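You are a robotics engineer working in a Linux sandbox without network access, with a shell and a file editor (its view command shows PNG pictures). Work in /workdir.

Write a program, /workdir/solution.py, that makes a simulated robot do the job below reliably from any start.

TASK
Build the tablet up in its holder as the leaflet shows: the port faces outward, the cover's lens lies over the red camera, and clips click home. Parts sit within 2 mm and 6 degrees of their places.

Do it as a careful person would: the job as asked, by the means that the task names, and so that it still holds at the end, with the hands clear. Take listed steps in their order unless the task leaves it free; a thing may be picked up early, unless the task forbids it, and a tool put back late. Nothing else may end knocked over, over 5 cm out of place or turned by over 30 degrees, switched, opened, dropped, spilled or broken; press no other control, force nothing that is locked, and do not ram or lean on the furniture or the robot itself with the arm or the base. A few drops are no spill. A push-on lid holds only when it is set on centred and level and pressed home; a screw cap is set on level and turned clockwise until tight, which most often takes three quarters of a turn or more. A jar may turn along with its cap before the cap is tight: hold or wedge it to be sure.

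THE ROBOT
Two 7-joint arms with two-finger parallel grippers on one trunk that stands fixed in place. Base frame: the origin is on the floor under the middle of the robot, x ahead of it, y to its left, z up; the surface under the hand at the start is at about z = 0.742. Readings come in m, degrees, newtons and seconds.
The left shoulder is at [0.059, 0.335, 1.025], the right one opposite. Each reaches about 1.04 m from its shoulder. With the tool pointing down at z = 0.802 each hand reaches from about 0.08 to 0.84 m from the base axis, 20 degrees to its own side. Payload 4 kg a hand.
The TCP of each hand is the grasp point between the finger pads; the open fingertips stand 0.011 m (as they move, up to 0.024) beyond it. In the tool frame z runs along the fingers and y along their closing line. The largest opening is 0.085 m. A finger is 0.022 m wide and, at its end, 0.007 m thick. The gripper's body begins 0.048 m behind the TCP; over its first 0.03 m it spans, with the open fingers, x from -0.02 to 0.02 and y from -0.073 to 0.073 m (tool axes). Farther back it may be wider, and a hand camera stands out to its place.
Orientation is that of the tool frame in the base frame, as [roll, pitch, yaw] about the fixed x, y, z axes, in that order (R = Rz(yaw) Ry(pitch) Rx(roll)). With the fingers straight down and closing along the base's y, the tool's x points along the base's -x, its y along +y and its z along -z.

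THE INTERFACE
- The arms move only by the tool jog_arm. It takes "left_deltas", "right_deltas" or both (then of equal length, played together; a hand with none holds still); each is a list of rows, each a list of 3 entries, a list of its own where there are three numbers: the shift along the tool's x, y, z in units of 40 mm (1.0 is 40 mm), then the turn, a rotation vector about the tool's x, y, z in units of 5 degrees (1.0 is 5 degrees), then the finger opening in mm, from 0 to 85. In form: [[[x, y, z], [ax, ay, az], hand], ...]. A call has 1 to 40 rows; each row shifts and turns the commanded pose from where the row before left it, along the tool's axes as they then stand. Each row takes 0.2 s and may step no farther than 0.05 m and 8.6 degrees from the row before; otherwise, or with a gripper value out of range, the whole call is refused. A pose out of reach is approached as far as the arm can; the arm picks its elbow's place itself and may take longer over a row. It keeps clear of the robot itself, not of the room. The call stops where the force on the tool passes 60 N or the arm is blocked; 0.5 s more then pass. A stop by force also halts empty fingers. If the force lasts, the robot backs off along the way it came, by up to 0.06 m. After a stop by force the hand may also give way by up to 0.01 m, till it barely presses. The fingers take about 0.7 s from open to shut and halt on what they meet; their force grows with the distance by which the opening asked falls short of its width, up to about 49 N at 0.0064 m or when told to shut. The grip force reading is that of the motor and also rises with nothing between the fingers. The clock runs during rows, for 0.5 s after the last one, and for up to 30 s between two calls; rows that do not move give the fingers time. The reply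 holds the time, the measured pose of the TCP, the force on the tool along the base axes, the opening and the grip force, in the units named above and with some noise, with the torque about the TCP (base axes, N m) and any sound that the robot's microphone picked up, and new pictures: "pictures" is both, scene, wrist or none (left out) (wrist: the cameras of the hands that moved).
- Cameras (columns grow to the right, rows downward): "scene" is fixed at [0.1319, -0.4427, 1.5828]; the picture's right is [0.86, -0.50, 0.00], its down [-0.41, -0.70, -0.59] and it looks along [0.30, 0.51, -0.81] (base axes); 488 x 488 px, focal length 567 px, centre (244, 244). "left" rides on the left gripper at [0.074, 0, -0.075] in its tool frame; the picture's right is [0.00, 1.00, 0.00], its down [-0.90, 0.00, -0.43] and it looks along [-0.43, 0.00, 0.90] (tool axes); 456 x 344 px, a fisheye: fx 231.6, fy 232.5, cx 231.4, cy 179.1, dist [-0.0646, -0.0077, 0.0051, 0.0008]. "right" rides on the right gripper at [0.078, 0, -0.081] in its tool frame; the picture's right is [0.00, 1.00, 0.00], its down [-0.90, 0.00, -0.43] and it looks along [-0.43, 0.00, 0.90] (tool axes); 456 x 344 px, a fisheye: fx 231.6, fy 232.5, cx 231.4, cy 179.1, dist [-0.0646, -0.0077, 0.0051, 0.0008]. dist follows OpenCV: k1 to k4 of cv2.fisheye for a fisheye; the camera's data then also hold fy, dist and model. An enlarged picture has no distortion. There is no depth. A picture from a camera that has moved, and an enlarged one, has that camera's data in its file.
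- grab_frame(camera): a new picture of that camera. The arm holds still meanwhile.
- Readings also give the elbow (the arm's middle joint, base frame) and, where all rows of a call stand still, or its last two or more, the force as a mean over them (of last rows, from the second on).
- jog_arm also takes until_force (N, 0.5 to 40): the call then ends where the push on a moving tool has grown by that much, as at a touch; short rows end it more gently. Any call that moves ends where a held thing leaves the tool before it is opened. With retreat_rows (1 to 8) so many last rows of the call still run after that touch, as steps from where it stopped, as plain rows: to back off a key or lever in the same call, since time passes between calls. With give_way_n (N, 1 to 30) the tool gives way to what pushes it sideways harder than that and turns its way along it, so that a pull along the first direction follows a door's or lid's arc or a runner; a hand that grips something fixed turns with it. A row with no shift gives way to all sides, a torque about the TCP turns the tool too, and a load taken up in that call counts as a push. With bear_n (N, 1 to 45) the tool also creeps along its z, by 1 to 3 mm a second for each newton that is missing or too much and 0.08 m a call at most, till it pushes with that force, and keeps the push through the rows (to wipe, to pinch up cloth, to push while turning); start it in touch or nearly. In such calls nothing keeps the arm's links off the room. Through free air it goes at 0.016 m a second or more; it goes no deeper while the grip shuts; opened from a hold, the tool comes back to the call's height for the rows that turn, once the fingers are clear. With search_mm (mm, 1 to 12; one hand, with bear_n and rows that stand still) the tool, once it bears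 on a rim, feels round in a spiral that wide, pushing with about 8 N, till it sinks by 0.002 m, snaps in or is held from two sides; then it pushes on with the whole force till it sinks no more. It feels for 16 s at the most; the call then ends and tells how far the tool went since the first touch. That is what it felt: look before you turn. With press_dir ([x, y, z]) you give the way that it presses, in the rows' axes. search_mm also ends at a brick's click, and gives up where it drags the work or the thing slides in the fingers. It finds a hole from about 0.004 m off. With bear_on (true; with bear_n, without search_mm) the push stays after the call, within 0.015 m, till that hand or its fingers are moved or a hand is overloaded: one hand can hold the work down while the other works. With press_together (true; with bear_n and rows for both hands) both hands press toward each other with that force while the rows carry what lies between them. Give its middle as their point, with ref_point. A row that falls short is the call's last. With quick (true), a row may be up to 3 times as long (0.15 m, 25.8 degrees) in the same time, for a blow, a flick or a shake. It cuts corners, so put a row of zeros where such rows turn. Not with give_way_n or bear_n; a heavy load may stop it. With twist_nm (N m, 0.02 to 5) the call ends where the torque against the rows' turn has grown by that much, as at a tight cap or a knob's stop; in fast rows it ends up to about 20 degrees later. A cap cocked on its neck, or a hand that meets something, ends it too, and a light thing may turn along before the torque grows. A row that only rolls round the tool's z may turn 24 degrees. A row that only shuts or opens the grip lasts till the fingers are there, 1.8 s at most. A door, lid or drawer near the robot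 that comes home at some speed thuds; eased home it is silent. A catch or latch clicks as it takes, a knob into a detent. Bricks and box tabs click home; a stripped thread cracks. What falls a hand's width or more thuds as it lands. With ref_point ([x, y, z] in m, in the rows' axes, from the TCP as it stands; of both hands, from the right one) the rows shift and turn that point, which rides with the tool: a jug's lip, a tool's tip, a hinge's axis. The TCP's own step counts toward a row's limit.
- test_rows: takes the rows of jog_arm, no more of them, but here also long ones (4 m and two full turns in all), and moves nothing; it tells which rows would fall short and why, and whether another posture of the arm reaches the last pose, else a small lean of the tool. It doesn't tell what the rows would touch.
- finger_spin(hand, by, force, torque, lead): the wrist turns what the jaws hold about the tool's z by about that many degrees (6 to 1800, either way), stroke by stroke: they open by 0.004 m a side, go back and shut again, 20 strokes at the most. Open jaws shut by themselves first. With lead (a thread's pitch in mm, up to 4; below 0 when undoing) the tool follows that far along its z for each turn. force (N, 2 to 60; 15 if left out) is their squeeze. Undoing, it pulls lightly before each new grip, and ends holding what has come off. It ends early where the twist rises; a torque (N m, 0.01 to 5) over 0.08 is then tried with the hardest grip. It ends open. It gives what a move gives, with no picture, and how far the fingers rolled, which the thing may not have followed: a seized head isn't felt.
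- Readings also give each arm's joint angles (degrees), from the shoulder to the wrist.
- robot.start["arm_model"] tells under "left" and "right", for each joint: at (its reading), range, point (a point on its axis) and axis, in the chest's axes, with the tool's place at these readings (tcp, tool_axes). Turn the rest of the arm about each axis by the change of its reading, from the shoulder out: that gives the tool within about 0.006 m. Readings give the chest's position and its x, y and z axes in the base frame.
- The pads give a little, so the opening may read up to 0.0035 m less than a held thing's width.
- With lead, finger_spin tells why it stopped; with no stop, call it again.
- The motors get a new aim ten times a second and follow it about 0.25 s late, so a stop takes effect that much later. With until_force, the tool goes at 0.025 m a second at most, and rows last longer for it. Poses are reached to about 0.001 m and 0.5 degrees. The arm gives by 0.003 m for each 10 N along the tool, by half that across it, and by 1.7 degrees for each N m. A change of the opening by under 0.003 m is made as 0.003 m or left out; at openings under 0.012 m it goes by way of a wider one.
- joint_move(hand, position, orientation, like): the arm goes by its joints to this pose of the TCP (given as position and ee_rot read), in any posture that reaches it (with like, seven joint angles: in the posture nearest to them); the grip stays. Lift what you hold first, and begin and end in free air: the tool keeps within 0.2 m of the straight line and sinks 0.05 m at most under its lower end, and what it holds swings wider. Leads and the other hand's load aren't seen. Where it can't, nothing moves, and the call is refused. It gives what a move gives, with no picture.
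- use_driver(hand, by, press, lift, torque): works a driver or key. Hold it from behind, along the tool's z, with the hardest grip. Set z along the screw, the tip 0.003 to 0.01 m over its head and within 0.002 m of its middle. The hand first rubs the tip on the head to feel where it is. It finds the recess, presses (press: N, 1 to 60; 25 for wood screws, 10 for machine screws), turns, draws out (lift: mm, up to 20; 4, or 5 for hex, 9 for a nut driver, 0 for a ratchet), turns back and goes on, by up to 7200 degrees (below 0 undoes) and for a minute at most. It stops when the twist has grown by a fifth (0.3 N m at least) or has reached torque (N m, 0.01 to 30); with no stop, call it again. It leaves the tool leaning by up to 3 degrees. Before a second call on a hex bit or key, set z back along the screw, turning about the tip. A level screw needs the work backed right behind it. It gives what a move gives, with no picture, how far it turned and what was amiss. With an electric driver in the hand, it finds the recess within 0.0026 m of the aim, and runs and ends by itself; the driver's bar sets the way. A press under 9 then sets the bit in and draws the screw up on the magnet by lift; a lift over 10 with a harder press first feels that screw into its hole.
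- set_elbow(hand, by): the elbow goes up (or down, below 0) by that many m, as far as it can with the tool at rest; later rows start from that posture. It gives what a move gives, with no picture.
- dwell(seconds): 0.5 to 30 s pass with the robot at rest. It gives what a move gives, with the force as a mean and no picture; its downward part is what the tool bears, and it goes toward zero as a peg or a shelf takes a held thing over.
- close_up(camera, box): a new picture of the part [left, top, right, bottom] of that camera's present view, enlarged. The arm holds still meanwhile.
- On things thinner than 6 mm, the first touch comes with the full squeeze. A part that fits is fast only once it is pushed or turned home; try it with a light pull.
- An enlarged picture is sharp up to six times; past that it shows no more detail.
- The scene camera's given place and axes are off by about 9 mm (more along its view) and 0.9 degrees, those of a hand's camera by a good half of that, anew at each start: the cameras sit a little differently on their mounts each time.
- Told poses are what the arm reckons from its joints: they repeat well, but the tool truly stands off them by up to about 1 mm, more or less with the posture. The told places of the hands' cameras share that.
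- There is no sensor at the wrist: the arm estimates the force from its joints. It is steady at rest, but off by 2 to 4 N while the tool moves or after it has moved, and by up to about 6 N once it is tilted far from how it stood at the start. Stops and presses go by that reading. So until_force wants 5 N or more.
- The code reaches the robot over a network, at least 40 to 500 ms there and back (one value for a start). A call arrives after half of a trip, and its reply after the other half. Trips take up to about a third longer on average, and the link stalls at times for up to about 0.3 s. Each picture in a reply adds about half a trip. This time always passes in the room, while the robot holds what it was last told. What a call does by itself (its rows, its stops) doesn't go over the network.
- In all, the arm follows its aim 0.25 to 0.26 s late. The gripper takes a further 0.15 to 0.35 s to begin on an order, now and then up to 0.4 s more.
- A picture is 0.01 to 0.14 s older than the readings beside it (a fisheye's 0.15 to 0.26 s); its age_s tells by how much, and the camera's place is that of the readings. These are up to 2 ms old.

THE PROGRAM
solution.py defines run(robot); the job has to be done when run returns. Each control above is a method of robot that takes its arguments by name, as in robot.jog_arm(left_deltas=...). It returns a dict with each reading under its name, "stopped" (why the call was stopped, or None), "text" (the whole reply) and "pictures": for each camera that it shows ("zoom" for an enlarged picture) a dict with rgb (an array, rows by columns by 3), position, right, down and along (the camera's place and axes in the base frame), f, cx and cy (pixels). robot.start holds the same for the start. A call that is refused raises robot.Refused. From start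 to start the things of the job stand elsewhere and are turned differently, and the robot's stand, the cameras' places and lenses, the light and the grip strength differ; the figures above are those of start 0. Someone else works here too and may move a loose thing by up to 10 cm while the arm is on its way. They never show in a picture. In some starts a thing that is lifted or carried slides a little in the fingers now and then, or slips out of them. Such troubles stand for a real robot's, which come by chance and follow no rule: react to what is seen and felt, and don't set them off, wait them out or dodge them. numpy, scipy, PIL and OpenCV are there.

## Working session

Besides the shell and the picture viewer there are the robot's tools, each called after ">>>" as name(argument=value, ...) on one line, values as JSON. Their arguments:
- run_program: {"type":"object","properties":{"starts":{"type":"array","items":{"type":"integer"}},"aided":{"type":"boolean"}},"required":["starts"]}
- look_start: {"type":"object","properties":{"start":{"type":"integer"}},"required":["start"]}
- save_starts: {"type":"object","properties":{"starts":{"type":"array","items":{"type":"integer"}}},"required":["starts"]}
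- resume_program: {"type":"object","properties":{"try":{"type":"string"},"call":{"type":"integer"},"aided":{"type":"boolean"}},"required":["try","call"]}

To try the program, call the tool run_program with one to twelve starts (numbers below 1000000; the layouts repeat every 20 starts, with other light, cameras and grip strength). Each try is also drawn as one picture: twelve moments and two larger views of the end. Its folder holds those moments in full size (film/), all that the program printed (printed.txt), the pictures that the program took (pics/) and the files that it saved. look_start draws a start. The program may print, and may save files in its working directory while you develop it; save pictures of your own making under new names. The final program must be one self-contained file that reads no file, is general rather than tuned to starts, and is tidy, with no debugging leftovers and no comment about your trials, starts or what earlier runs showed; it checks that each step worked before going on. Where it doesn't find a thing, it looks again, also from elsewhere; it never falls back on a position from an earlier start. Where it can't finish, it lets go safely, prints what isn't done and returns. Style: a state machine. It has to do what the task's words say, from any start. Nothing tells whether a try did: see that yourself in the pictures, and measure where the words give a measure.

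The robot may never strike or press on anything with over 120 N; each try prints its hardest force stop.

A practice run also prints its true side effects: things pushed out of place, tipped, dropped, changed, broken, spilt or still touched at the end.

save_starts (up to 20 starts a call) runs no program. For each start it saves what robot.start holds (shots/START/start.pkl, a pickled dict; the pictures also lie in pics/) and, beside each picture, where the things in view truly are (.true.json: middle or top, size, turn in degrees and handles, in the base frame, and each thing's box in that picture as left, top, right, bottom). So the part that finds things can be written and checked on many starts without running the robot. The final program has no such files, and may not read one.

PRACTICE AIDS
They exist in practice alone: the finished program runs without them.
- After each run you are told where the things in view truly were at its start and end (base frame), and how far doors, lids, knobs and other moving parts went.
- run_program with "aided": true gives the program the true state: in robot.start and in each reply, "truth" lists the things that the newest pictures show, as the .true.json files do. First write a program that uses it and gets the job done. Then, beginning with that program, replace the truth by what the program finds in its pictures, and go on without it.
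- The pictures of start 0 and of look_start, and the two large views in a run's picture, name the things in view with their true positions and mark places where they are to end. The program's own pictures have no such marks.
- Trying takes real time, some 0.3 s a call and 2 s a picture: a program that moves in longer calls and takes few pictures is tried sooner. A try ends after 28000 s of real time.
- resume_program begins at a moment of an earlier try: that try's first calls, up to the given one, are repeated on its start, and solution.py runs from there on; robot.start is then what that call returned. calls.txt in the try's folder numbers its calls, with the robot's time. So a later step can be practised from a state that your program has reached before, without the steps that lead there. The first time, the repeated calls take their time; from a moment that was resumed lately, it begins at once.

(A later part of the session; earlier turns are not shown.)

```bash
cd /workdir && cat w/x2.py w/x5.py w/devtools.py w/lib.py w/emb.py w/sh.py w/sv.py
```

```text
def survey(arm):
    pics=[]
    for x,y in ((615,100),(615,300),(365,300),(365,100)):
        P=np.array([x,y*arm.sign,746.])
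        arm.travel(arm.nearest(arm.viewpoint(P,310,8*arm.sign,8)),CRUISE,opening=85)
        pics.append((P,arm.look(P,140)))
    return pics

def candidates(views,m,tablet):
    found=[]; den=1.4 if m.size.max()<40 else 0.8 if m.size.max()<150 else 0.5
    for P,p in views:
        pl=Plan(p,pose(*P[:2],742+m.face),150,den)
        step=min(15,np.degrees(3/den/m.size.max()*2))
        found+=pl.search(m,np.arange(0,m.period,step),3)
    found.sort(key=lambda f:-f[0]); keep=[]
    for f in found:
        if all(apart(f[1],g[1])>8 for g in keep) and (abs((inverse(tablet)@f[1])[:2,3])>(110,70)).any(): keep.append(f)
    return keep

def plan(part,at,arms,built,loose):
    best=None
    for axis,width in enumerate(part.widths):
        if width is None: continue
        for flip in (0,180):
            for off in (0,-2.5,2.5,-5,5):
                g=pose(yaw=90-90*axis+flip)@pose(off)
                for turn in range(0,360,max(90,part.model.period)):
                    src=at@pose(yaw=turn)
                    need0=headroom(loose+[(TABLET,arms[0].tablet)],src@g,pads(width,width+7))
                    need1=headroom([(TABLET,np.eye(4))]+built,part.slot@g,pads(width,width+3.5))-part.drop
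                    h=max(part.lowest,need0+0.8,need1+0.6)
                    grip=lifted(g,h+tip_depth(width))
                    for arm in arms:
                        a,b=src@grip,arm.tablet@part.slot@grip
                        if not all(arm.reaches(lifted(p,dz)) for p in (a,b) for dz in (0,70)): continue
                        if apply(a,(-74,0,0))[0]>max(arm.tablet[0,3]+140,a[0,3]+10): continue
                        cost=-min(part.rim-h,3.5)+0.08*abs(off)+0.02*width+0.001*(arm.wind(a)+arm.wind(b))+0.001*sum(np.linalg.norm(p[:2,3]-arm.shoulder[:2]) for p in (a,b))
                        if best is None or cost<best[0]: best=(cost,arm,src,grip,width,h)
    return best

def err(arm,goal): return untwist(inverse(goal)@arm.at)

def run(robot):
    robot=Rec(robot)
    try: work(robot)
    finally: dump()

def work(robot):
    arms=[Arm(robot,s) for s in ('left','right')]
    guess=None; views=[]
    for arm,other in (arms,arms[::-1]):
        other.park()
        if guess is None: guess=spot_tablet(arm)
        calibrate(arm,guess); guess=arm.tablet
        print(arm.side,arm.tablet[:3,3],yaw_of(arm.tablet),untwist(arm.mount),arm.gain)
        views+=survey(arm)
    pickle.dump({a.side:dict(mount=a.mount,gain=a.gain,tablet=a.tablet,camera=a.camera,survey=[p.data for _,p in views[4*i:4*i+4]]) for i,a in enumerate(arms)},open('survey.pkl','wb'))
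    where={}
    for part in PARTS:
        if part.model not in where: where[part.model]=[a for s,a in candidates(views,part.model,guess)][:sum(p.model is part.model for p in PARTS)]
    built=[]
    for part in PARTS[:NPARTS]:
        m=part.model; at=where[m].pop(0); loose=[(k,a) for k,v in where.items() for a in v]
        if m is BOARD: at=lifted(at,7)
        print('==',part.name,'call',robot.n)
        b=plan(part,at,arms,built,loose)
        if b is None: print('NO PLAN'); continue
        _,arm,at,grip,width,h=b
        [a for a in arms if a is not arm][0].park()
        half=np.linalg.norm(m.size)/2+8; mid=lambda a:apply(a,(0,0,m.face/2))
        arm.travel(arm.nearest(arm.viewpoint(mid(at),max(140,1.7*half),yaw_of(at@grip),0)),CRUISE,opening=width+7)
        p1=arm.look(mid(at),half)
        sc,a=Plan(p1,lifted(pose(*at[:3,3]),m.face),half+10,min(4,120/m.size.max())).search(m,yaw_of(at)+np.arange(-12,13,3))[0]
        a,q=fit([p1],m,a,(3,3,1,1,1,5))
        arm.travel(lifted(a@grip,22),0)
        p2=arm.look(mid(a),half)
        a2,q2=fit([p1,p2],m,a,(3,3,3,3,3,5))
        print(' found',round(sc,2),round(q,2),round(q2,2),a2[:3,3],round(yaw_of(a2),1),'tilt',round(tilt_of(a2),1),'shift',untwist(inverse(a)@a2),'grip',arm.side,untwist(grip)[[0,1,5]],'h',round(h,1))
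        shot(part.name+' top',p1,m,a2); shot('hover',p2,m,a2)
        at=levelled(a2); at[2,3]=min((742,740,749),key=lambda z:abs(z-at[2,3]))
        arm.move(lifted(at@grip,5),rest=2); e1=err(arm,lifted(at@grip,5))
        st=arm.move(at@grip,step=2,until_force=8,rest=2); print(' down',e1,err(arm,at@grip),st)
        arm.move(opening=width-5,rest=5); hand=arm.at; print(' closed',arm.width,arm.reply[arm.side+'_gripper_force'],arm.force,err(arm,at@grip))
        held=inverse(hand)@at; held[1,3]=0
        slot=arm.tablet@part.slot
        arm.travel(lifted(slot@inverse(held),10),CRUISE)
        others=[(k,arm.tablet@a) for k,a in built]
        p3=arm.look(mid(arm.at@held),half+20)
        a3,q3=fit([p3],m,p3.hand@held,(1,0.5,0.1,0.5,1,1.5))
        T,q4=fit([p3],TABLET,arm.tablet,(1,1,0.1,0.05,0.05,0.2),others=others+[(m,a3)])
        print(' held',round(q3,2),untwist(inverse(p3.hand@held)@a3),'tablet',round(q4,2),untwist(inverse(arm.tablet)@T),'w',arm.width)
        shot('held',p3,m,a3); shot('tablet',p3,TABLET,T,others+[(m,a3)])
        goal=T@part.slot@inverse(inverse(p3.hand)@a3)
        goal=pose(*goal[:3,3],yaw_of(goal))
        arm.move(lifted(goal,6),rest=2); e1=err(arm,lifted(goal,6))
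        arm.move(lifted(goal,4.5),rest=2); e2=err(arm,lifted(goal,4.5))
        st=arm.touch(lifted(goal,-5)); print(' place',e1,e2,err(arm,goal),st,arm.force)
        arm.move(opening=max(width+3.5,13),rest=4)
        arm.move(lifted(arm.at,25),rest=3)
        p4=arm.look(mid(slot),half+10)
        a4,q4=fit([p4],m,T@part.slot,(1,1,0.1,1,1,3),others=others)
        print(' set',round(q4,2),untwist(inverse(T@part.slot)@a4)); shot('set',p4,m,a4,others)
        built.append((m,part.slot))
        top=slot@pose(0,0,m.height+tip_depth(0)); top=pose(*top[:3,3],yaw_of(goal))
        arm.move(opening=0,rest=3); arm.move(lifted(top,5),rest=2)
        st=arm.touch(lifted(top,-5)); print(' press touch',err(arm,top),arm.force)
        for k in range(FORCES.get(part.name,5)):
            arm.move(lifted(arm.at,-2),rest=3); print('    ',round(err(arm,top)[2],2),arm.force[2],end='')
        print()
        arm.move(lifted(top,0),rest=2);arm.move(lifted(top,25),rest=2)
        arm.move(opening=width+20,rest=4)
        p4=arm.look(mid(slot),half+10)
        a4,q4=fit([p4],m,T@part.slot,(1,1,0.1,1,1,3),others=others)
        print(' pressed',round(q4,2),untwist(inverse(T@part.slot)@a4)); shot('pressed',p4,m,a4,others)
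    for a in arms: a.park()
NPARTS=8
FORCES={}

def survey(arm):
    pics=[]
    for x,y in ((615,100),(615,300),(365,300),(365,100)):
        P=np.array([x,y*arm.sign,746.])
        arm.travel(arm.nearest(arm.viewpoint(P,310,8*arm.sign,8)),CRUISE,opening=85)
        pics.append((P,arm.look(P,140)))
    return pics

def candidates(views,m,tablet):
    found=[]; den=1.4 if m.size.max()<40 else 0.8 if m.size.max()<150 else 0.5
    for P,p in views:
        pl=Plan(p,pose(*P[:2],742+m.face),150,den)
        step=min(15,np.degrees(3/den/m.size.max()*2))
        found+=pl.search(m,np.arange(0,m.period,step),3)
    found.sort(key=lambda f:-f[0]); keep=[]
    for f in found:
        if all(apart(f[1],g[1])>8 for g in keep) and (abs((inverse(tablet)@f[1])[:2,3])>(110,70)).any(): keep.append(f)
    return keep

def plan(part,at,arms,built,loose):
    best=None
    for axis,width in enumerate(part.widths):
        if width is None: continue
        for flip in (0,180):
            for off in (0,-2.5,2.5,-5,5):
                g=pose(yaw=90-90*axis+flip)@pose(off)
                for turn in range(0,360,max(90,part.model.period)):
                    src=at@pose(yaw=turn)
                    need0=headroom(loose+[(TABLET,arms[0].tablet)],src@g,pads(width,width+7))
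                    need1=headroom([(TABLET,np.eye(4))]+built,part.slot@g,pads(width,width+3.5))-part.drop
                    h=max(part.lowest,need0+0.8,need1+0.6) if part.model is not BOARD else -1.2
                    grip=lifted(g,h+tip_depth(width))
                    for arm in arms:
                        a,b=src@grip,arm.tablet@part.slot@grip
                        if not all(arm.reaches(lifted(p,dz)) for p in (a,b) for dz in (0,70)): continue
                        if apply(a,(-74,0,0))[0]>max(arm.tablet[0,3]+140,a[0,3]+10): continue
                        cost=-min(part.rim-h,3.5)+0.08*abs(off)+0.02*width+0.001*(arm.wind(a)+arm.wind(b))+0.001*sum(np.linalg.norm(p[:2,3]-arm.shoulder[:2]) for p in (a,b))
                        if best is None or cost<best[0]: best=(cost,arm,src,grip,width,h)
    return best

def err(arm,goal): return untwist(inverse(goal)@arm.at)

def run(robot):
    robot=Rec(robot)
    try: work(robot)
    finally: dump()

def work(robot):
    arms=make_arms(robot); where={}
    for m,x,y,yaw in ((BOARD,440,-175,-90),(MODEM,262,-56,-10),(READER,493,-95,13),(SHIELD,392,-197,147),(BATTERY,593,-127,162),(BATTERY,688,-230,-96),(BRIDGE,337,-240,-164),(BRIDGE,302,-13,42),(COVER,444,229,4),(PEN,513,342,PENYAW)):
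        where.setdefault(m,[]).append(pose(x,y,742,yaw))
    built=[]
    for part in PARTS[7:]:
        m=part.model; at=where[m].pop(0); loose=[(k,a) for k,v in where.items() for a in v]
        if m is BOARD: at=lifted(at,7)
        print('==',part.name,'call',robot.n)
        b=plan(part,at,arms,built,loose)
        if b is None: print('NO PLAN'); continue
        _,arm,at,grip,width,h=b
        [a for a in arms if a is not arm][0].park()
        half=np.linalg.norm(m.size)/2+8; mid=lambda a:apply(a,(0,0,m.face/2))
        arm.travel(arm.nearest(arm.viewpoint(mid(at),max(140,1.7*half),yaw_of(at@grip),0)),CRUISE,opening=width+7)
        p1=arm.look(mid(at),half)
        sc,a=Plan(p1,lifted(pose(*at[:3,3]),m.face),half+10,min(4,120/m.size.max())).search(m,yaw_of(at)+np.arange(-12,13,3))[0]
        a,q=fit([p1],m,a,(3,3,1,1,1,5))
        arm.travel(lifted(a@grip,26),0)
        p2=arm.look(mid(a),half)
        a2,q2=fit([p1,p2],m,a,(3,3,3,3,3,5))
        print(' found',round(sc,2),round(q,2),round(q2,2),a2[:3,3],round(yaw_of(a2),1),'tilt',round(tilt_of(a2),1),'shift',untwist(inverse(a)@a2),'grip',arm.side,untwist(grip)[[0,1,5]],'h',round(h,1))
        shot(part.name+' top',p1,m,a2); shot('hover',p2,m,a2)
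        at=levelled(a2); at[2,3]=min((742,740,749),key=lambda z:abs(z-at[2,3]))
        arm.move(lifted(at@grip,5),rest=2); e1=err(arm,lifted(at@grip,5))
        st=arm.move(at@grip,step=2,until_force=8,rest=2); print(' down',e1,err(arm,at@grip),st)
        arm.move(opening=width-5,rest=5); hand=arm.at; print(' closed',arm.width,arm.reply[arm.side+'_gripper_force'],arm.force,err(arm,at@grip))
        held=inverse(hand)@at; held[1,3]=0
        slot=arm.tablet@part.slot
        arm.travel(lifted(slot@inverse(held),13),CRUISE)
        others=[(k,arm.tablet@a) for k,a in built]
        p3=arm.look(mid(arm.at@held),half+20)
        a3,q3=fit([p3],m,p3.hand@held,(1,0.5,0.1,0.5,1,1.5))
        T,q4=fit([p3],TABLET,arm.tablet,(1,1,0.1,0.05,0.05,0.2),others=others+[(m,a3)])
        print(' held',round(q3,2),untwist(inverse(p3.hand@held)@a3),'tablet',round(q4,2),untwist(inverse(arm.tablet)@T),'w',arm.width)
        shot('held',p3,m,a3); shot('tablet',p3,TABLET,T,others+[(m,a3)])
        goal=T@part.slot@inverse(inverse(p3.hand)@a3)
        goal=pose(*goal[:3,3],yaw_of(goal))
        arm.move(lifted(goal,9),rest=2); e1=err(arm,lifted(goal,9))
        arm.move(lifted(goal,7.5),rest=2); e2=err(arm,lifted(goal,7.5))
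        st=arm.touch(lifted(goal,-5)); print(' place',e1,e2,err(arm,goal),st,arm.force)
        arm.move(opening=max(width+3.5,13),rest=4)
        arm.move(lifted(arm.at,30),rest=3)
        p4=arm.look(mid(slot),half+10)
        a4,q4=fit([p4],m,T@part.slot,(1,1,0.1,1,1,3),others=others)
        print(' set',round(q4,2),untwist(inverse(T@part.slot)@a4)); shot('set',p4,m,a4,others)
        built.append((m,part.slot))
        top=slot@pose(0,0,m.height+tip_depth(0)); top=pose(*top[:3,3],yaw_of(goal))
        arm.move(opening=0,rest=3); arm.move(lifted(top,7),rest=2)
        st=arm.touch(lifted(top,-8)); print(' press touch',err(arm,top),arm.force)
        for F in (10,20,30,44):
            arm.move(rest=6,bear_n=F); print('    ',F,round(err(arm,top)[2],2),arm.force[2],end='')
        print()
        arm.move(lifted(top,40),rest=2)
        arm.move(opening=width+20,rest=4)
        p4=arm.look(mid(slot),half+10)
        a4,q4=fit([p4],m,T@part.slot,(1,1,0.1,1,1,3),others=others)
        print(' pressed',round(q4,2),untwist(inverse(T@part.slot)@a4)); shot('pressed',p4,m,a4,others)
    for a in arms: a.park()
NPARTS=8
FORCES={}
PENYAW=2.000000

import pickle, time, base64, zlib
np.set_printoptions(suppress=True,precision=2,linewidth=160)
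class Rec:
    def __init__(s,robot):
        s.r=robot; s.start=robot.start; s.Refused=robot.Refused; s.n=0; s.log=[]; s.shots=[]
    def __getattr__(s,name):
        f=getattr(s.r,name)
        def g(**kw):
            r=f(**kw); s.n+=1
            for l in r['text'].split('\n'):
                if any(w in l.lower() for w in ('sound','click','thud','hear','microph')): print('   [%d] %s'%(s.n,l[:200]))
            return r
        return g
SHOTS=[]
def shot(tag,pic,model,at,others=(),half=None):
    e=Edges(pic,model,at,others); e.find(at,0.5); k=2
    im=cv2.resize(np.clip(pic.image*1.2,0,255).astype(np.uint8),None,fx=k,fy=k,interpolation=cv2.INTER_CUBIC)
    if len(e.points):
        for p,er,w,t in zip(pic.project(apply(at,e.points)),e.errors(at),e.weight,e.trust):
            good=abs(er)<max(0.3,0.7/e.scale) and w>0.2*t
            cv2.circle(im,tuple(int(v) for v in ((p*k-0.5)*16)),22,(0,255,0) if good else (255,0,255),-1,cv2.LINE_AA,4)
    im=cv2.resize(im,(456,456),interpolation=cv2.INTER_AREA)
    cv2.putText(im,'%d %s'%(len(SHOTS),tag),(4,16),0,0.55,(255,255,0),1,cv2.LINE_AA)
    cv2.imwrite('shot%03d.jpg'%len(SHOTS),im[...,::-1]); 
    SHOTS.append(dict(tag=tag,data={k:v for k,v in pic.data.items() if k!='rgb'},png=cv2.imencode('.png',pic.data['rgb'][...,::-1])[1],camera=pic.camera,gain=pic.gain,at=at,hand=getattr(pic,'hand',None),width=getattr(pic,'width',None),
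        model=NAME(model),others=[(NAME(m),a) for m,a in others]))
def NAME(m): return next((k for k,v in globals().items() if v is m),None)
def dump(): pickle.dump(SHOTS,open('shots.pkl','wb'))
import glob,json,pickle,time,os
for _f in sorted(glob.glob('/workdir/src/[a-z]_*.py')): exec(compile(open(_f).read(),_f,'exec'))
np.set_printoptions(suppress=True,precision=2,linewidth=160)
def load(f):
    j=json.load(open(f.replace('.png','.json')))
    j={k:(np.array(v) if isinstance(v,list) else v) for k,v in j.items()}
    j['rgb']=cv2.imread(f)[...,::-1].copy(); j['name']=f.split('/')[-1][:3]
    return j
def zooms(run): return [load(f) for f in sorted(glob.glob(f'/workdir/runs/{run}*/pics/*zoom.png'))]
def save(f,im): cv2.imwrite(f,np.clip(im,0,255).astype(np.uint8)[...,::-1])
def overlay(pic,model,at,others=(),k=2,reach=0.5):
    e=Edges(pic,model,at,others); e.find(at,reach)
    im=cv2.resize(np.clip(pic.data['rgb']*1.3,0,255).astype(np.uint8),None,fx=k,fy=k,interpolation=cv2.INTER_CUBIC)
    if len(e.points):
      for p,er,w,t in zip(pic.project(apply(at,e.points)),e.errors(at),e.weight,e.trust):
        good=abs(er)<max(0.3,0.7/e.scale) and w>0.2*t
        cv2.circle(im,tuple(int(v) for v in ((p*k-0.5)*16)),14,(0,255,0) if good else (255,0,255),-1,cv2.LINE_AA,4)
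    return im
def tile(ims,cols):
    H=max(i.shape[0] for i in ims);W=max(i.shape[1] for i in ims)
    M=np.zeros(((len(ims)+cols-1)//cols*H,cols*W,3),np.uint8)
    for k,i in enumerate(ims): M[k//cols*H:k//cols*H+i.shape[0],k%cols*W:k%cols*W+i.shape[1]]=np.clip(i,0,255)
    return M
def orthoview(pic,O,u0,u1,v0,v1,s,z=0,step=5):
    g=lattice(u0+(np.arange(int((u1-u0)*s))+.5)/s,v1-(np.arange(int((v1-v0)*s))+.5)/s,z)
    m=np.float32(pic.project(apply(O,g))-0.5)
    im=np.clip(cv2.remap(pic.data['rgb'],m[...,0],m[...,1],cv2.INTER_CUBIC)*1.25,0,255).astype(np.uint8); o=im.copy()
    if not step: return im
    for u in np.arange(np.ceil(u0/step)*step,u1,step):
        x=int((u-u0)*s); cv2.line(o,(x,0),(x,im.shape[0]),(255,0,255),1)
        for a in (im,o): cv2.putText(a,'%g'%u,(x+2,10),0,0.35,(255,255,255),1)
    for v in np.arange(np.ceil(v0/step)*step,v1,step):
        y=int((v1-v)*s); cv2.line(o,(0,y),(im.shape[1],y),(255,0,255),1)
        for a in (im,o): cv2.putText(a,'%g'%v,(2,y-2),0,0.35,(255,255,255),1)
    return cv2.addWeighted(im,0.6,o,0.4,0)
def pics18():
    C=pickle.load(open('/workdir/w/cals.pkl','rb'))
    return {d['name']:Picture(d,C['18l' if int(d['name'])<120 else '18r'][0]) for d in zooms('005')}
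NAMES={'tablet speaker':'SPEAKER','antenna block':'ANTENNA','vibration motor':'MOTOR','charging port board':'PORT','large camera':'LARGE_CAMERA','small camera':'SMALL_CAMERA','tablet main board':'BOARD','tablet battery':'BATTERY','battery bridge':'BRIDGE','shield can':'SHIELD','card reader':'READER','modem module':'MODEM','tablet back cover':'COVER','tablet pen':'PEN'}
def truth(k):
    out={}
    for c in ('scene','left','right'):
        for t in json.load(open(f'/workdir/shots/{k%20}/pics/000_{c}.true.json'))['things']:
            if t['name'] in NAMES: out[(t['name'],tuple(t['centre']))]=t
    return [(NAMES[t['name']],pose(t['centre'][0]*1e3,t['centre'][1]*1e3,t['foot_top_z'][0]*1e3,t['yaw']),t['tilt']) for t in out.values()]
def colours(pic,model,at):
    g=lattice(np.arange(-model.size[0]/2,model.size[0]/2,0.4),np.arange(-model.size[1]/2,model.size[1]/2,0.4),model.face).reshape(-1,3)
    P=apply(at,g); idx,_,top=cast([(model,at)],pic.eye,P-pic.eye)
    px=pic.project(P); ok=pic.inside(px)&top&(idx>=0)
    col=np.concatenate([pic.sample(c[None])[0] for c in np.array_split(px,len(px)//30000+1)]); nm=np.array([s.colour for s in model.solids])[idx]
    return {n:np.median(col[ok&(nm==n)],0) for n in set(nm[ok])}
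def shots(run):
    out=pickle.load(open(glob.glob(f'/workdir/runs/{run}*/shots.pkl')[0],'rb'))
    for i,s in enumerate(out):
        p=Picture(dict(s['data'],rgb=cv2.imdecode(s['png'],1)[...,::-1]),gain=s['gain']); p.camera=s['camera']; p.hand=s['hand']; p.width=s['width']
        if s['hand'] is not None: p.blockers=[(fingers(s['width']),s['hand'])]
        s['pic']=p; s['m']=globals().get(s['model']); s['o']=[(globals()[n],a) for n,a in s['others'] if n in globals()]; s['i']=i
    return out
import sys,glob,pickle,numpy as np
S=pickle.load(open(glob.glob(f'/workdir/runs/{sys.argv[1]}*/survey.pkl')[0],'rb'))
print('\nCAL='+repr({h:{k:np.asarray(S[h][k]).tolist() for k in ('mount','gain','tablet','camera')} for h in S}))
print('''
def make_arms(robot):
    arms=[]
    for s in ('left','right'):
        a=Arm.__new__(Arm); a.robot,a.side=robot,s; a.sign=1 if s=='left' else -1; a.shoulder=np.array([59.,335.*a.sign,1025.]); a.read(robot.start); a.opening=min(85.,a.width)
        a.wide=Picture(dict(WIDE[s],rgb=np.zeros((344,456,3)),right=(1,0,0),down=(0,1,0),along=(0,0,1),position=(0,0,0)))
        for k,v in CAL[s].items(): setattr(a,k,np.array(v))
        arms.append(a)
    return arms
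def err(arm,goal): return untwist(inverse(goal)@arm.at)
def gf(arm): return arm.reply[arm.side+'_gripper_force']
''')
import json
d=glob.glob(f'/workdir/runs/{sys.argv[1]}*')[0]
print('WIDE='+repr({s:{k:v for k,v in json.load(open(f'{d}/pics/000_{s}.json')).items() if k in ('f','fy','cx','cy','dist','model')} for s in ('left','right')}))
import sys,glob,cv2,numpy as np
d=glob.glob(f'/workdir/runs/{sys.argv[1]}*')[0]; idx=[]
for a in sys.argv[4:]:
    idx+=list(range(int(a.split('-')[0]),int(a.split('-')[-1])+1))
cols,sz=int(sys.argv[2]),int(sys.argv[3])
ims=[cv2.resize(cv2.imread(f'{d}/shot{i:03d}.jpg'),(sz,sz),interpolation=cv2.INTER_AREA) for i in idx]
while len(ims)%cols: ims.append(0*ims[0])
cv2.imwrite('/workdir/w/a.png',np.vstack([np.hstack(ims[i:i+cols]) for i in range(0,len(ims),cols)]))
from lib import *
import sys
def survey(run):
    f=glob.glob(f'/workdir/runs/{run}*/survey.pkl')[0]; k=int(f.split('start')[1].split('/')[0])
    S=pickle.load(open(f,'rb'))
    return k,S,[Picture(d,S[h]['mount'],S[h]['gain']) for h in S for d in S[h]['survey']]
if __name__=='__main__':
  k,S,P=survey(sys.argv[1]); T=truth(k)
  plans={}
  for nm in NAMES.values():
    m=globals()[nm]; t=time.time(); found=[]
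    den=1.4 if m.size.max()<40 else 0.8 if m.size.max()<150 else 0.5
    for i,p in enumerate(P):
        ray=p.camera[:3,:3]@np.array([(228-p.data['cx'])/p.data['f'],(228-p.data['cy'])/p.data['f'],1]); c=p.eye+ray*(747-p.eye[2])/ray[2]
        pl=Plan(p,pose(*c[:2],742+m.face),150,den)
        step=min(15,np.degrees(3/den/m.size.max()*2))
        found+=pl.search(m,np.arange(0,m.period,step),2)
    found.sort(key=lambda f:-f[0]); keep=[]
    for f in found:
        if all(apart(f[1],g[1])>8 for g in keep): keep.append(f)
    print(nm,round(time.time()-t,1),[(round(s,2),*a[:2,3].round().tolist(),'T' if any(n==nm and apart(a,b)<4 for n,b,_ in T) else '') for s,a in keep[:5]])
```

```bash
cd /workdir && ls runs runs/* | head -150; sed -n 1,60p w/truth.txt
```

```text
runs:
002_start0
003_start0
004_start18
005_start18
006_start0
007_start3
008_start3
009_start3
010_start3
011_start4
012_start4
013_start4
014_start3

runs/002_start0:
calls.txt
film
film.png
pics
printed.txt
solution.py

runs/003_start0:
calls.txt
film
film.png
pics
printed.txt
solution.py

runs/004_start18:
calls.txt
film
film.png
pics
printed.txt
solution.py

runs/005_start18:
calls.txt
film
film.png
pics
printed.txt
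solution.py

runs/006_start0:
calls.txt
film
film.png
pics
printed.txt
solution.py

runs/007_start3:
calls.txt
film
film.png
pics
printed.txt
solution.py
survey.pkl

runs/008_start3:
calls.txt
film
film.png
pics
printed.txt
shots.pkl
solution.py

runs/009_start3:
calls.txt
film
film.png
pics
printed.txt
shot000.jpg
shot001.jpg
shot002.jpg
shot003.jpg
shot004.jpg
shot005.jpg
shot006.jpg
shot007.jpg
shot008.jpg
shot009.jpg
shot010.jpg
shot011.jpg
shot012.jpg
shot013.jpg
shot014.jpg
shot015.jpg
shot016.jpg
shot017.jpg
shot018.jpg
shot019.jpg
shot020.jpg
shot021.jpg
shot022.jpg
shot023.jpg
shot024.jpg
shot025.jpg
shot026.jpg
shot027.jpg
shot028.jpg
shot029.jpg
shot030.jpg
shot031.jpg
shot032.jpg
shot033.jpg
shot034.jpg
shot035.jpg
shot036.jpg
shot037.jpg
shot038.jpg
shot039.jpg
shot040.jpg
shot041.jpg
shot042.jpg
shot043.jpg
shot044.jpg
shot045.jpg
shot046.jpg
shot047.jpg
shots.pkl
solution.py
survey.pkl

runs/010_start3:
calls.txt
film
film.png
pics
printed.txt
shot000.jpg
shot001.jpg
shot002.jpg
shot003.jpg
shot004.jpg
shot005.jpg
shots.pkl
solution.py

runs/011_start4:
calls.txt
film
film.png
--- 0
tablet speaker [0.37, -0.129, 0.745] [0.022, 0.036, 0.007] 97.0 0 [0.742, 0.749] {}
tablet speaker [0.324, -0.046, 0.745] [0.022, 0.036, 0.007] 72.0 0 [0.742, 0.749] {}
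antenna block [0.332, 0.052, 0.745] [0.012, 0.028, 0.006] 13.0 0 [0.742, 0.748] {}
vibration motor [0.615, -0.127, 0.745] [0.013, 0.013, 0.006] 15.0 0 [0.742, 0.748] {}
charging port board [0.374, -0.031, 0.745] [0.018, 0.024, 0.006] 85.0 0 [0.742, 0.748] {}
large camera [0.623, 0.1, 0.746] [0.015, 0.015, 0.008] 139.0 0 [0.742, 0.75] {}
small camera [0.43, 0.029, 0.745] [0.011, 0.011, 0.007] 71.0 0 [0.742, 0.749] {}
tablet main board [0.463, -0.172, 0.751] [0.11, 0.03, 0.004] -92.0 24 [0.742, 0.76] {}
tablet battery [0.538, -0.131, 0.745] [0.048, 0.074, 0.006] -86.0 0 [0.742, 0.748] {}
tablet battery [0.521, -0.226, 0.745] [0.048, 0.074, 0.006] 179.0 0 [0.742, 0.748] {}
battery bridge [0.265, 0.016, 0.742] [0.014, 0.017, 0.004] 77.0 0 [0.74, 0.744] {}
battery bridge [0.315, -0.21, 0.744] [0.014, 0.017, 0.004] -173.0 0 [0.742, 0.746] {}
shield can [0.318, -0.136, 0.744] [0.03, 0.017, 0.005] 77.0 0 [0.742, 0.746] {}
card reader [0.399, 0.031, 0.744] [0.018, 0.013, 0.005] -109.0 0 [0.742, 0.747] {}
modem module [0.558, -0.081, 0.744] [0.018, 0.013, 0.005] 171.0 0 [0.742, 0.747] {}
tablet back cover [0.512, 0.253, 0.753] [0.205, 0.125, 0.022] 0.0 0 [0.742, 0.763] {}
--- 1
tablet speaker [0.339, 0.08, 0.745] [0.022, 0.036, 0.007] -26.0 0 [0.742, 0.749] {}
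tablet speaker [0.357, -0.138, 0.745] [0.022, 0.036, 0.007] -96.0 0 [0.742, 0.749] {}
antenna block [0.258, 0.065, 0.743] [0.012, 0.028, 0.006] 3.0 0 [0.74, 0.746] {}
vibration motor [0.429, -0.091, 0.745] [0.013, 0.013, 0.006] -129.0 0 [0.742, 0.748] {}
charging port board [0.357, -0.063, 0.745] [0.018, 0.024, 0.006] -171.0 0 [0.742, 0.748] {}
large camera [0.284, -0.169, 0.746] [0.015, 0.015, 0.008] -65.0 0 [0.742, 0.75] {}
small camera [0.606, 0.006, 0.745] [0.011, 0.011, 0.007] 67.0 0 [0.742, 0.749] {}
tablet main board [0.519, -0.26, 0.748] [0.11, 0.03, 0.004] -63.0 3 [0.742, 0.753] {}
tablet battery [0.463, -0.207, 0.745] [0.048, 0.074, 0.006] -74.0 0 [0.742, 0.748] {}
tablet battery [0.338, -0.267, 0.745] [0.048, 0.074, 0.006] 167.0 0 [0.742, 0.748] {}
battery bridge [0.399, -0.347, 0.744] [0.014, 0.017, 0.004] -121.0 0 [0.742, 0.746] {}
battery bridge [0.601, -0.278, 0.744] [0.014, 0.017, 0.004] 80.0 0 [0.742, 0.746] {}
shield can [0.67, -0.373, 0.742] [0.03, 0.017, 0.005] -72.0 0 [0.74, 0.744] {}
card reader [0.415, -0.271, 0.744] [0.018, 0.013, 0.005] -146.0 0 [0.742, 0.747] {}
modem module [0.586, -0.194, 0.744] [0.018, 0.013, 0.005] 120.0 0 [0.742, 0.747] {}
tablet back cover [0.5, 0.142, 0.753] [0.205, 0.125, 0.022] 4.0 0 [0.742, 0.763] {}
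--- 2
tablet speaker [0.477, -0.206, 0.745] [0.022, 0.036, 0.007] 156.0 0 [0.742, 0.749] {}
tablet speaker [0.372, 0.28, 0.745] [0.022, 0.036, 0.007] 149.0 9 [0.74, 0.75] {}
antenna block [0.723, 0.085, 0.745] [0.012, 0.028, 0.006] 107.0 0 [0.742, 0.748] {}
vibration motor [0.499, 0.069, 0.745] [0.013, 0.013, 0.006] -82.0 0 [0.742, 0.748] {}
charging port board [0.447, 0.125, 0.745] [0.018, 0.024, 0.006] -113.0 0 [0.742, 0.748] {}
large camera [0.402, 0.103, 0.746] [0.015, 0.015, 0.008] -77.0 0 [0.742, 0.75] {}
small camera [0.537, -0.048, 0.745] [0.011, 0.011, 0.007] -94.0 0 [0.742, 0.749] {}
tablet main board [0.54, -0.225, 0.751] [0.11, 0.03, 0.004] -90.0 0 [0.749, 0.753] {}
tablet battery [0.675, -0.197, 0.745] [0.048, 0.074, 0.006] -92.0 0 [0.742, 0.748] {}
tablet battery [0.697, -0.277, 0.745] [0.048, 0.074, 0.006] 7.0 0 [0.742, 0.748] {}
battery bridge [0.446, -0.01, 0.744] [0.014, 0.017, 0.004] 136.0 0 [0.742, 0.746] {}
battery bridge [0.583, -0.152, 0.744] [0.014, 0.017, 0.004] 35.0 0 [0.742, 0.746] {}
shield can [0.723, -0.092, 0.744] [0.03, 0.017, 0.005] -162.0 0 [0.742, 0.746] {}
card reader [0.71, -0.036, 0.744] [0.018, 0.013, 0.005] -28.0 0 [0.742, 0.747] {}
modem module [0.41, -0.051, 0.744] [0.018, 0.013, 0.005] 82.0 0 [0.742, 0.747] {}
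tablet back cover [0.603, 0.184, 0.753] [0.205, 0.125, 0.022] -2.0 0 [0.742, 0.763] {}
--- 3
tablet speaker [0.375, -0.083, 0.745] [0.022, 0.036, 0.007] -110.0 0 [0.742, 0.749] {}
tablet speaker [0.587, 0.178, 0.745] [0.022, 0.036, 0.007] -89.0 0 [0.742, 0.749] {}
antenna block [0.292, 0.172, 0.745] [0.012, 0.028, 0.006] 11.0 0 [0.742, 0.748] {}
vibration motor [0.374, -0.149, 0.745] [0.013, 0.013, 0.006] -88.0 0 [0.742, 0.748] {}
charging port board [0.42, 0.061, 0.745] [0.018, 0.024, 0.006] 128.0 0 [0.742, 0.748] {}
large camera [0.351, 0.001, 0.746] [0.015, 0.015, 0.008] 147.0 0 [0.742, 0.75] {}
small camera [0.451, -0.092, 0.745] [0.011, 0.011, 0.007] -142.0 0 [0.742, 0.749] {}
tablet main board [0.44, -0.175, 0.751] [0.11, 0.03, 0.004] -90.0 0 [0.749, 0.753] {}
```

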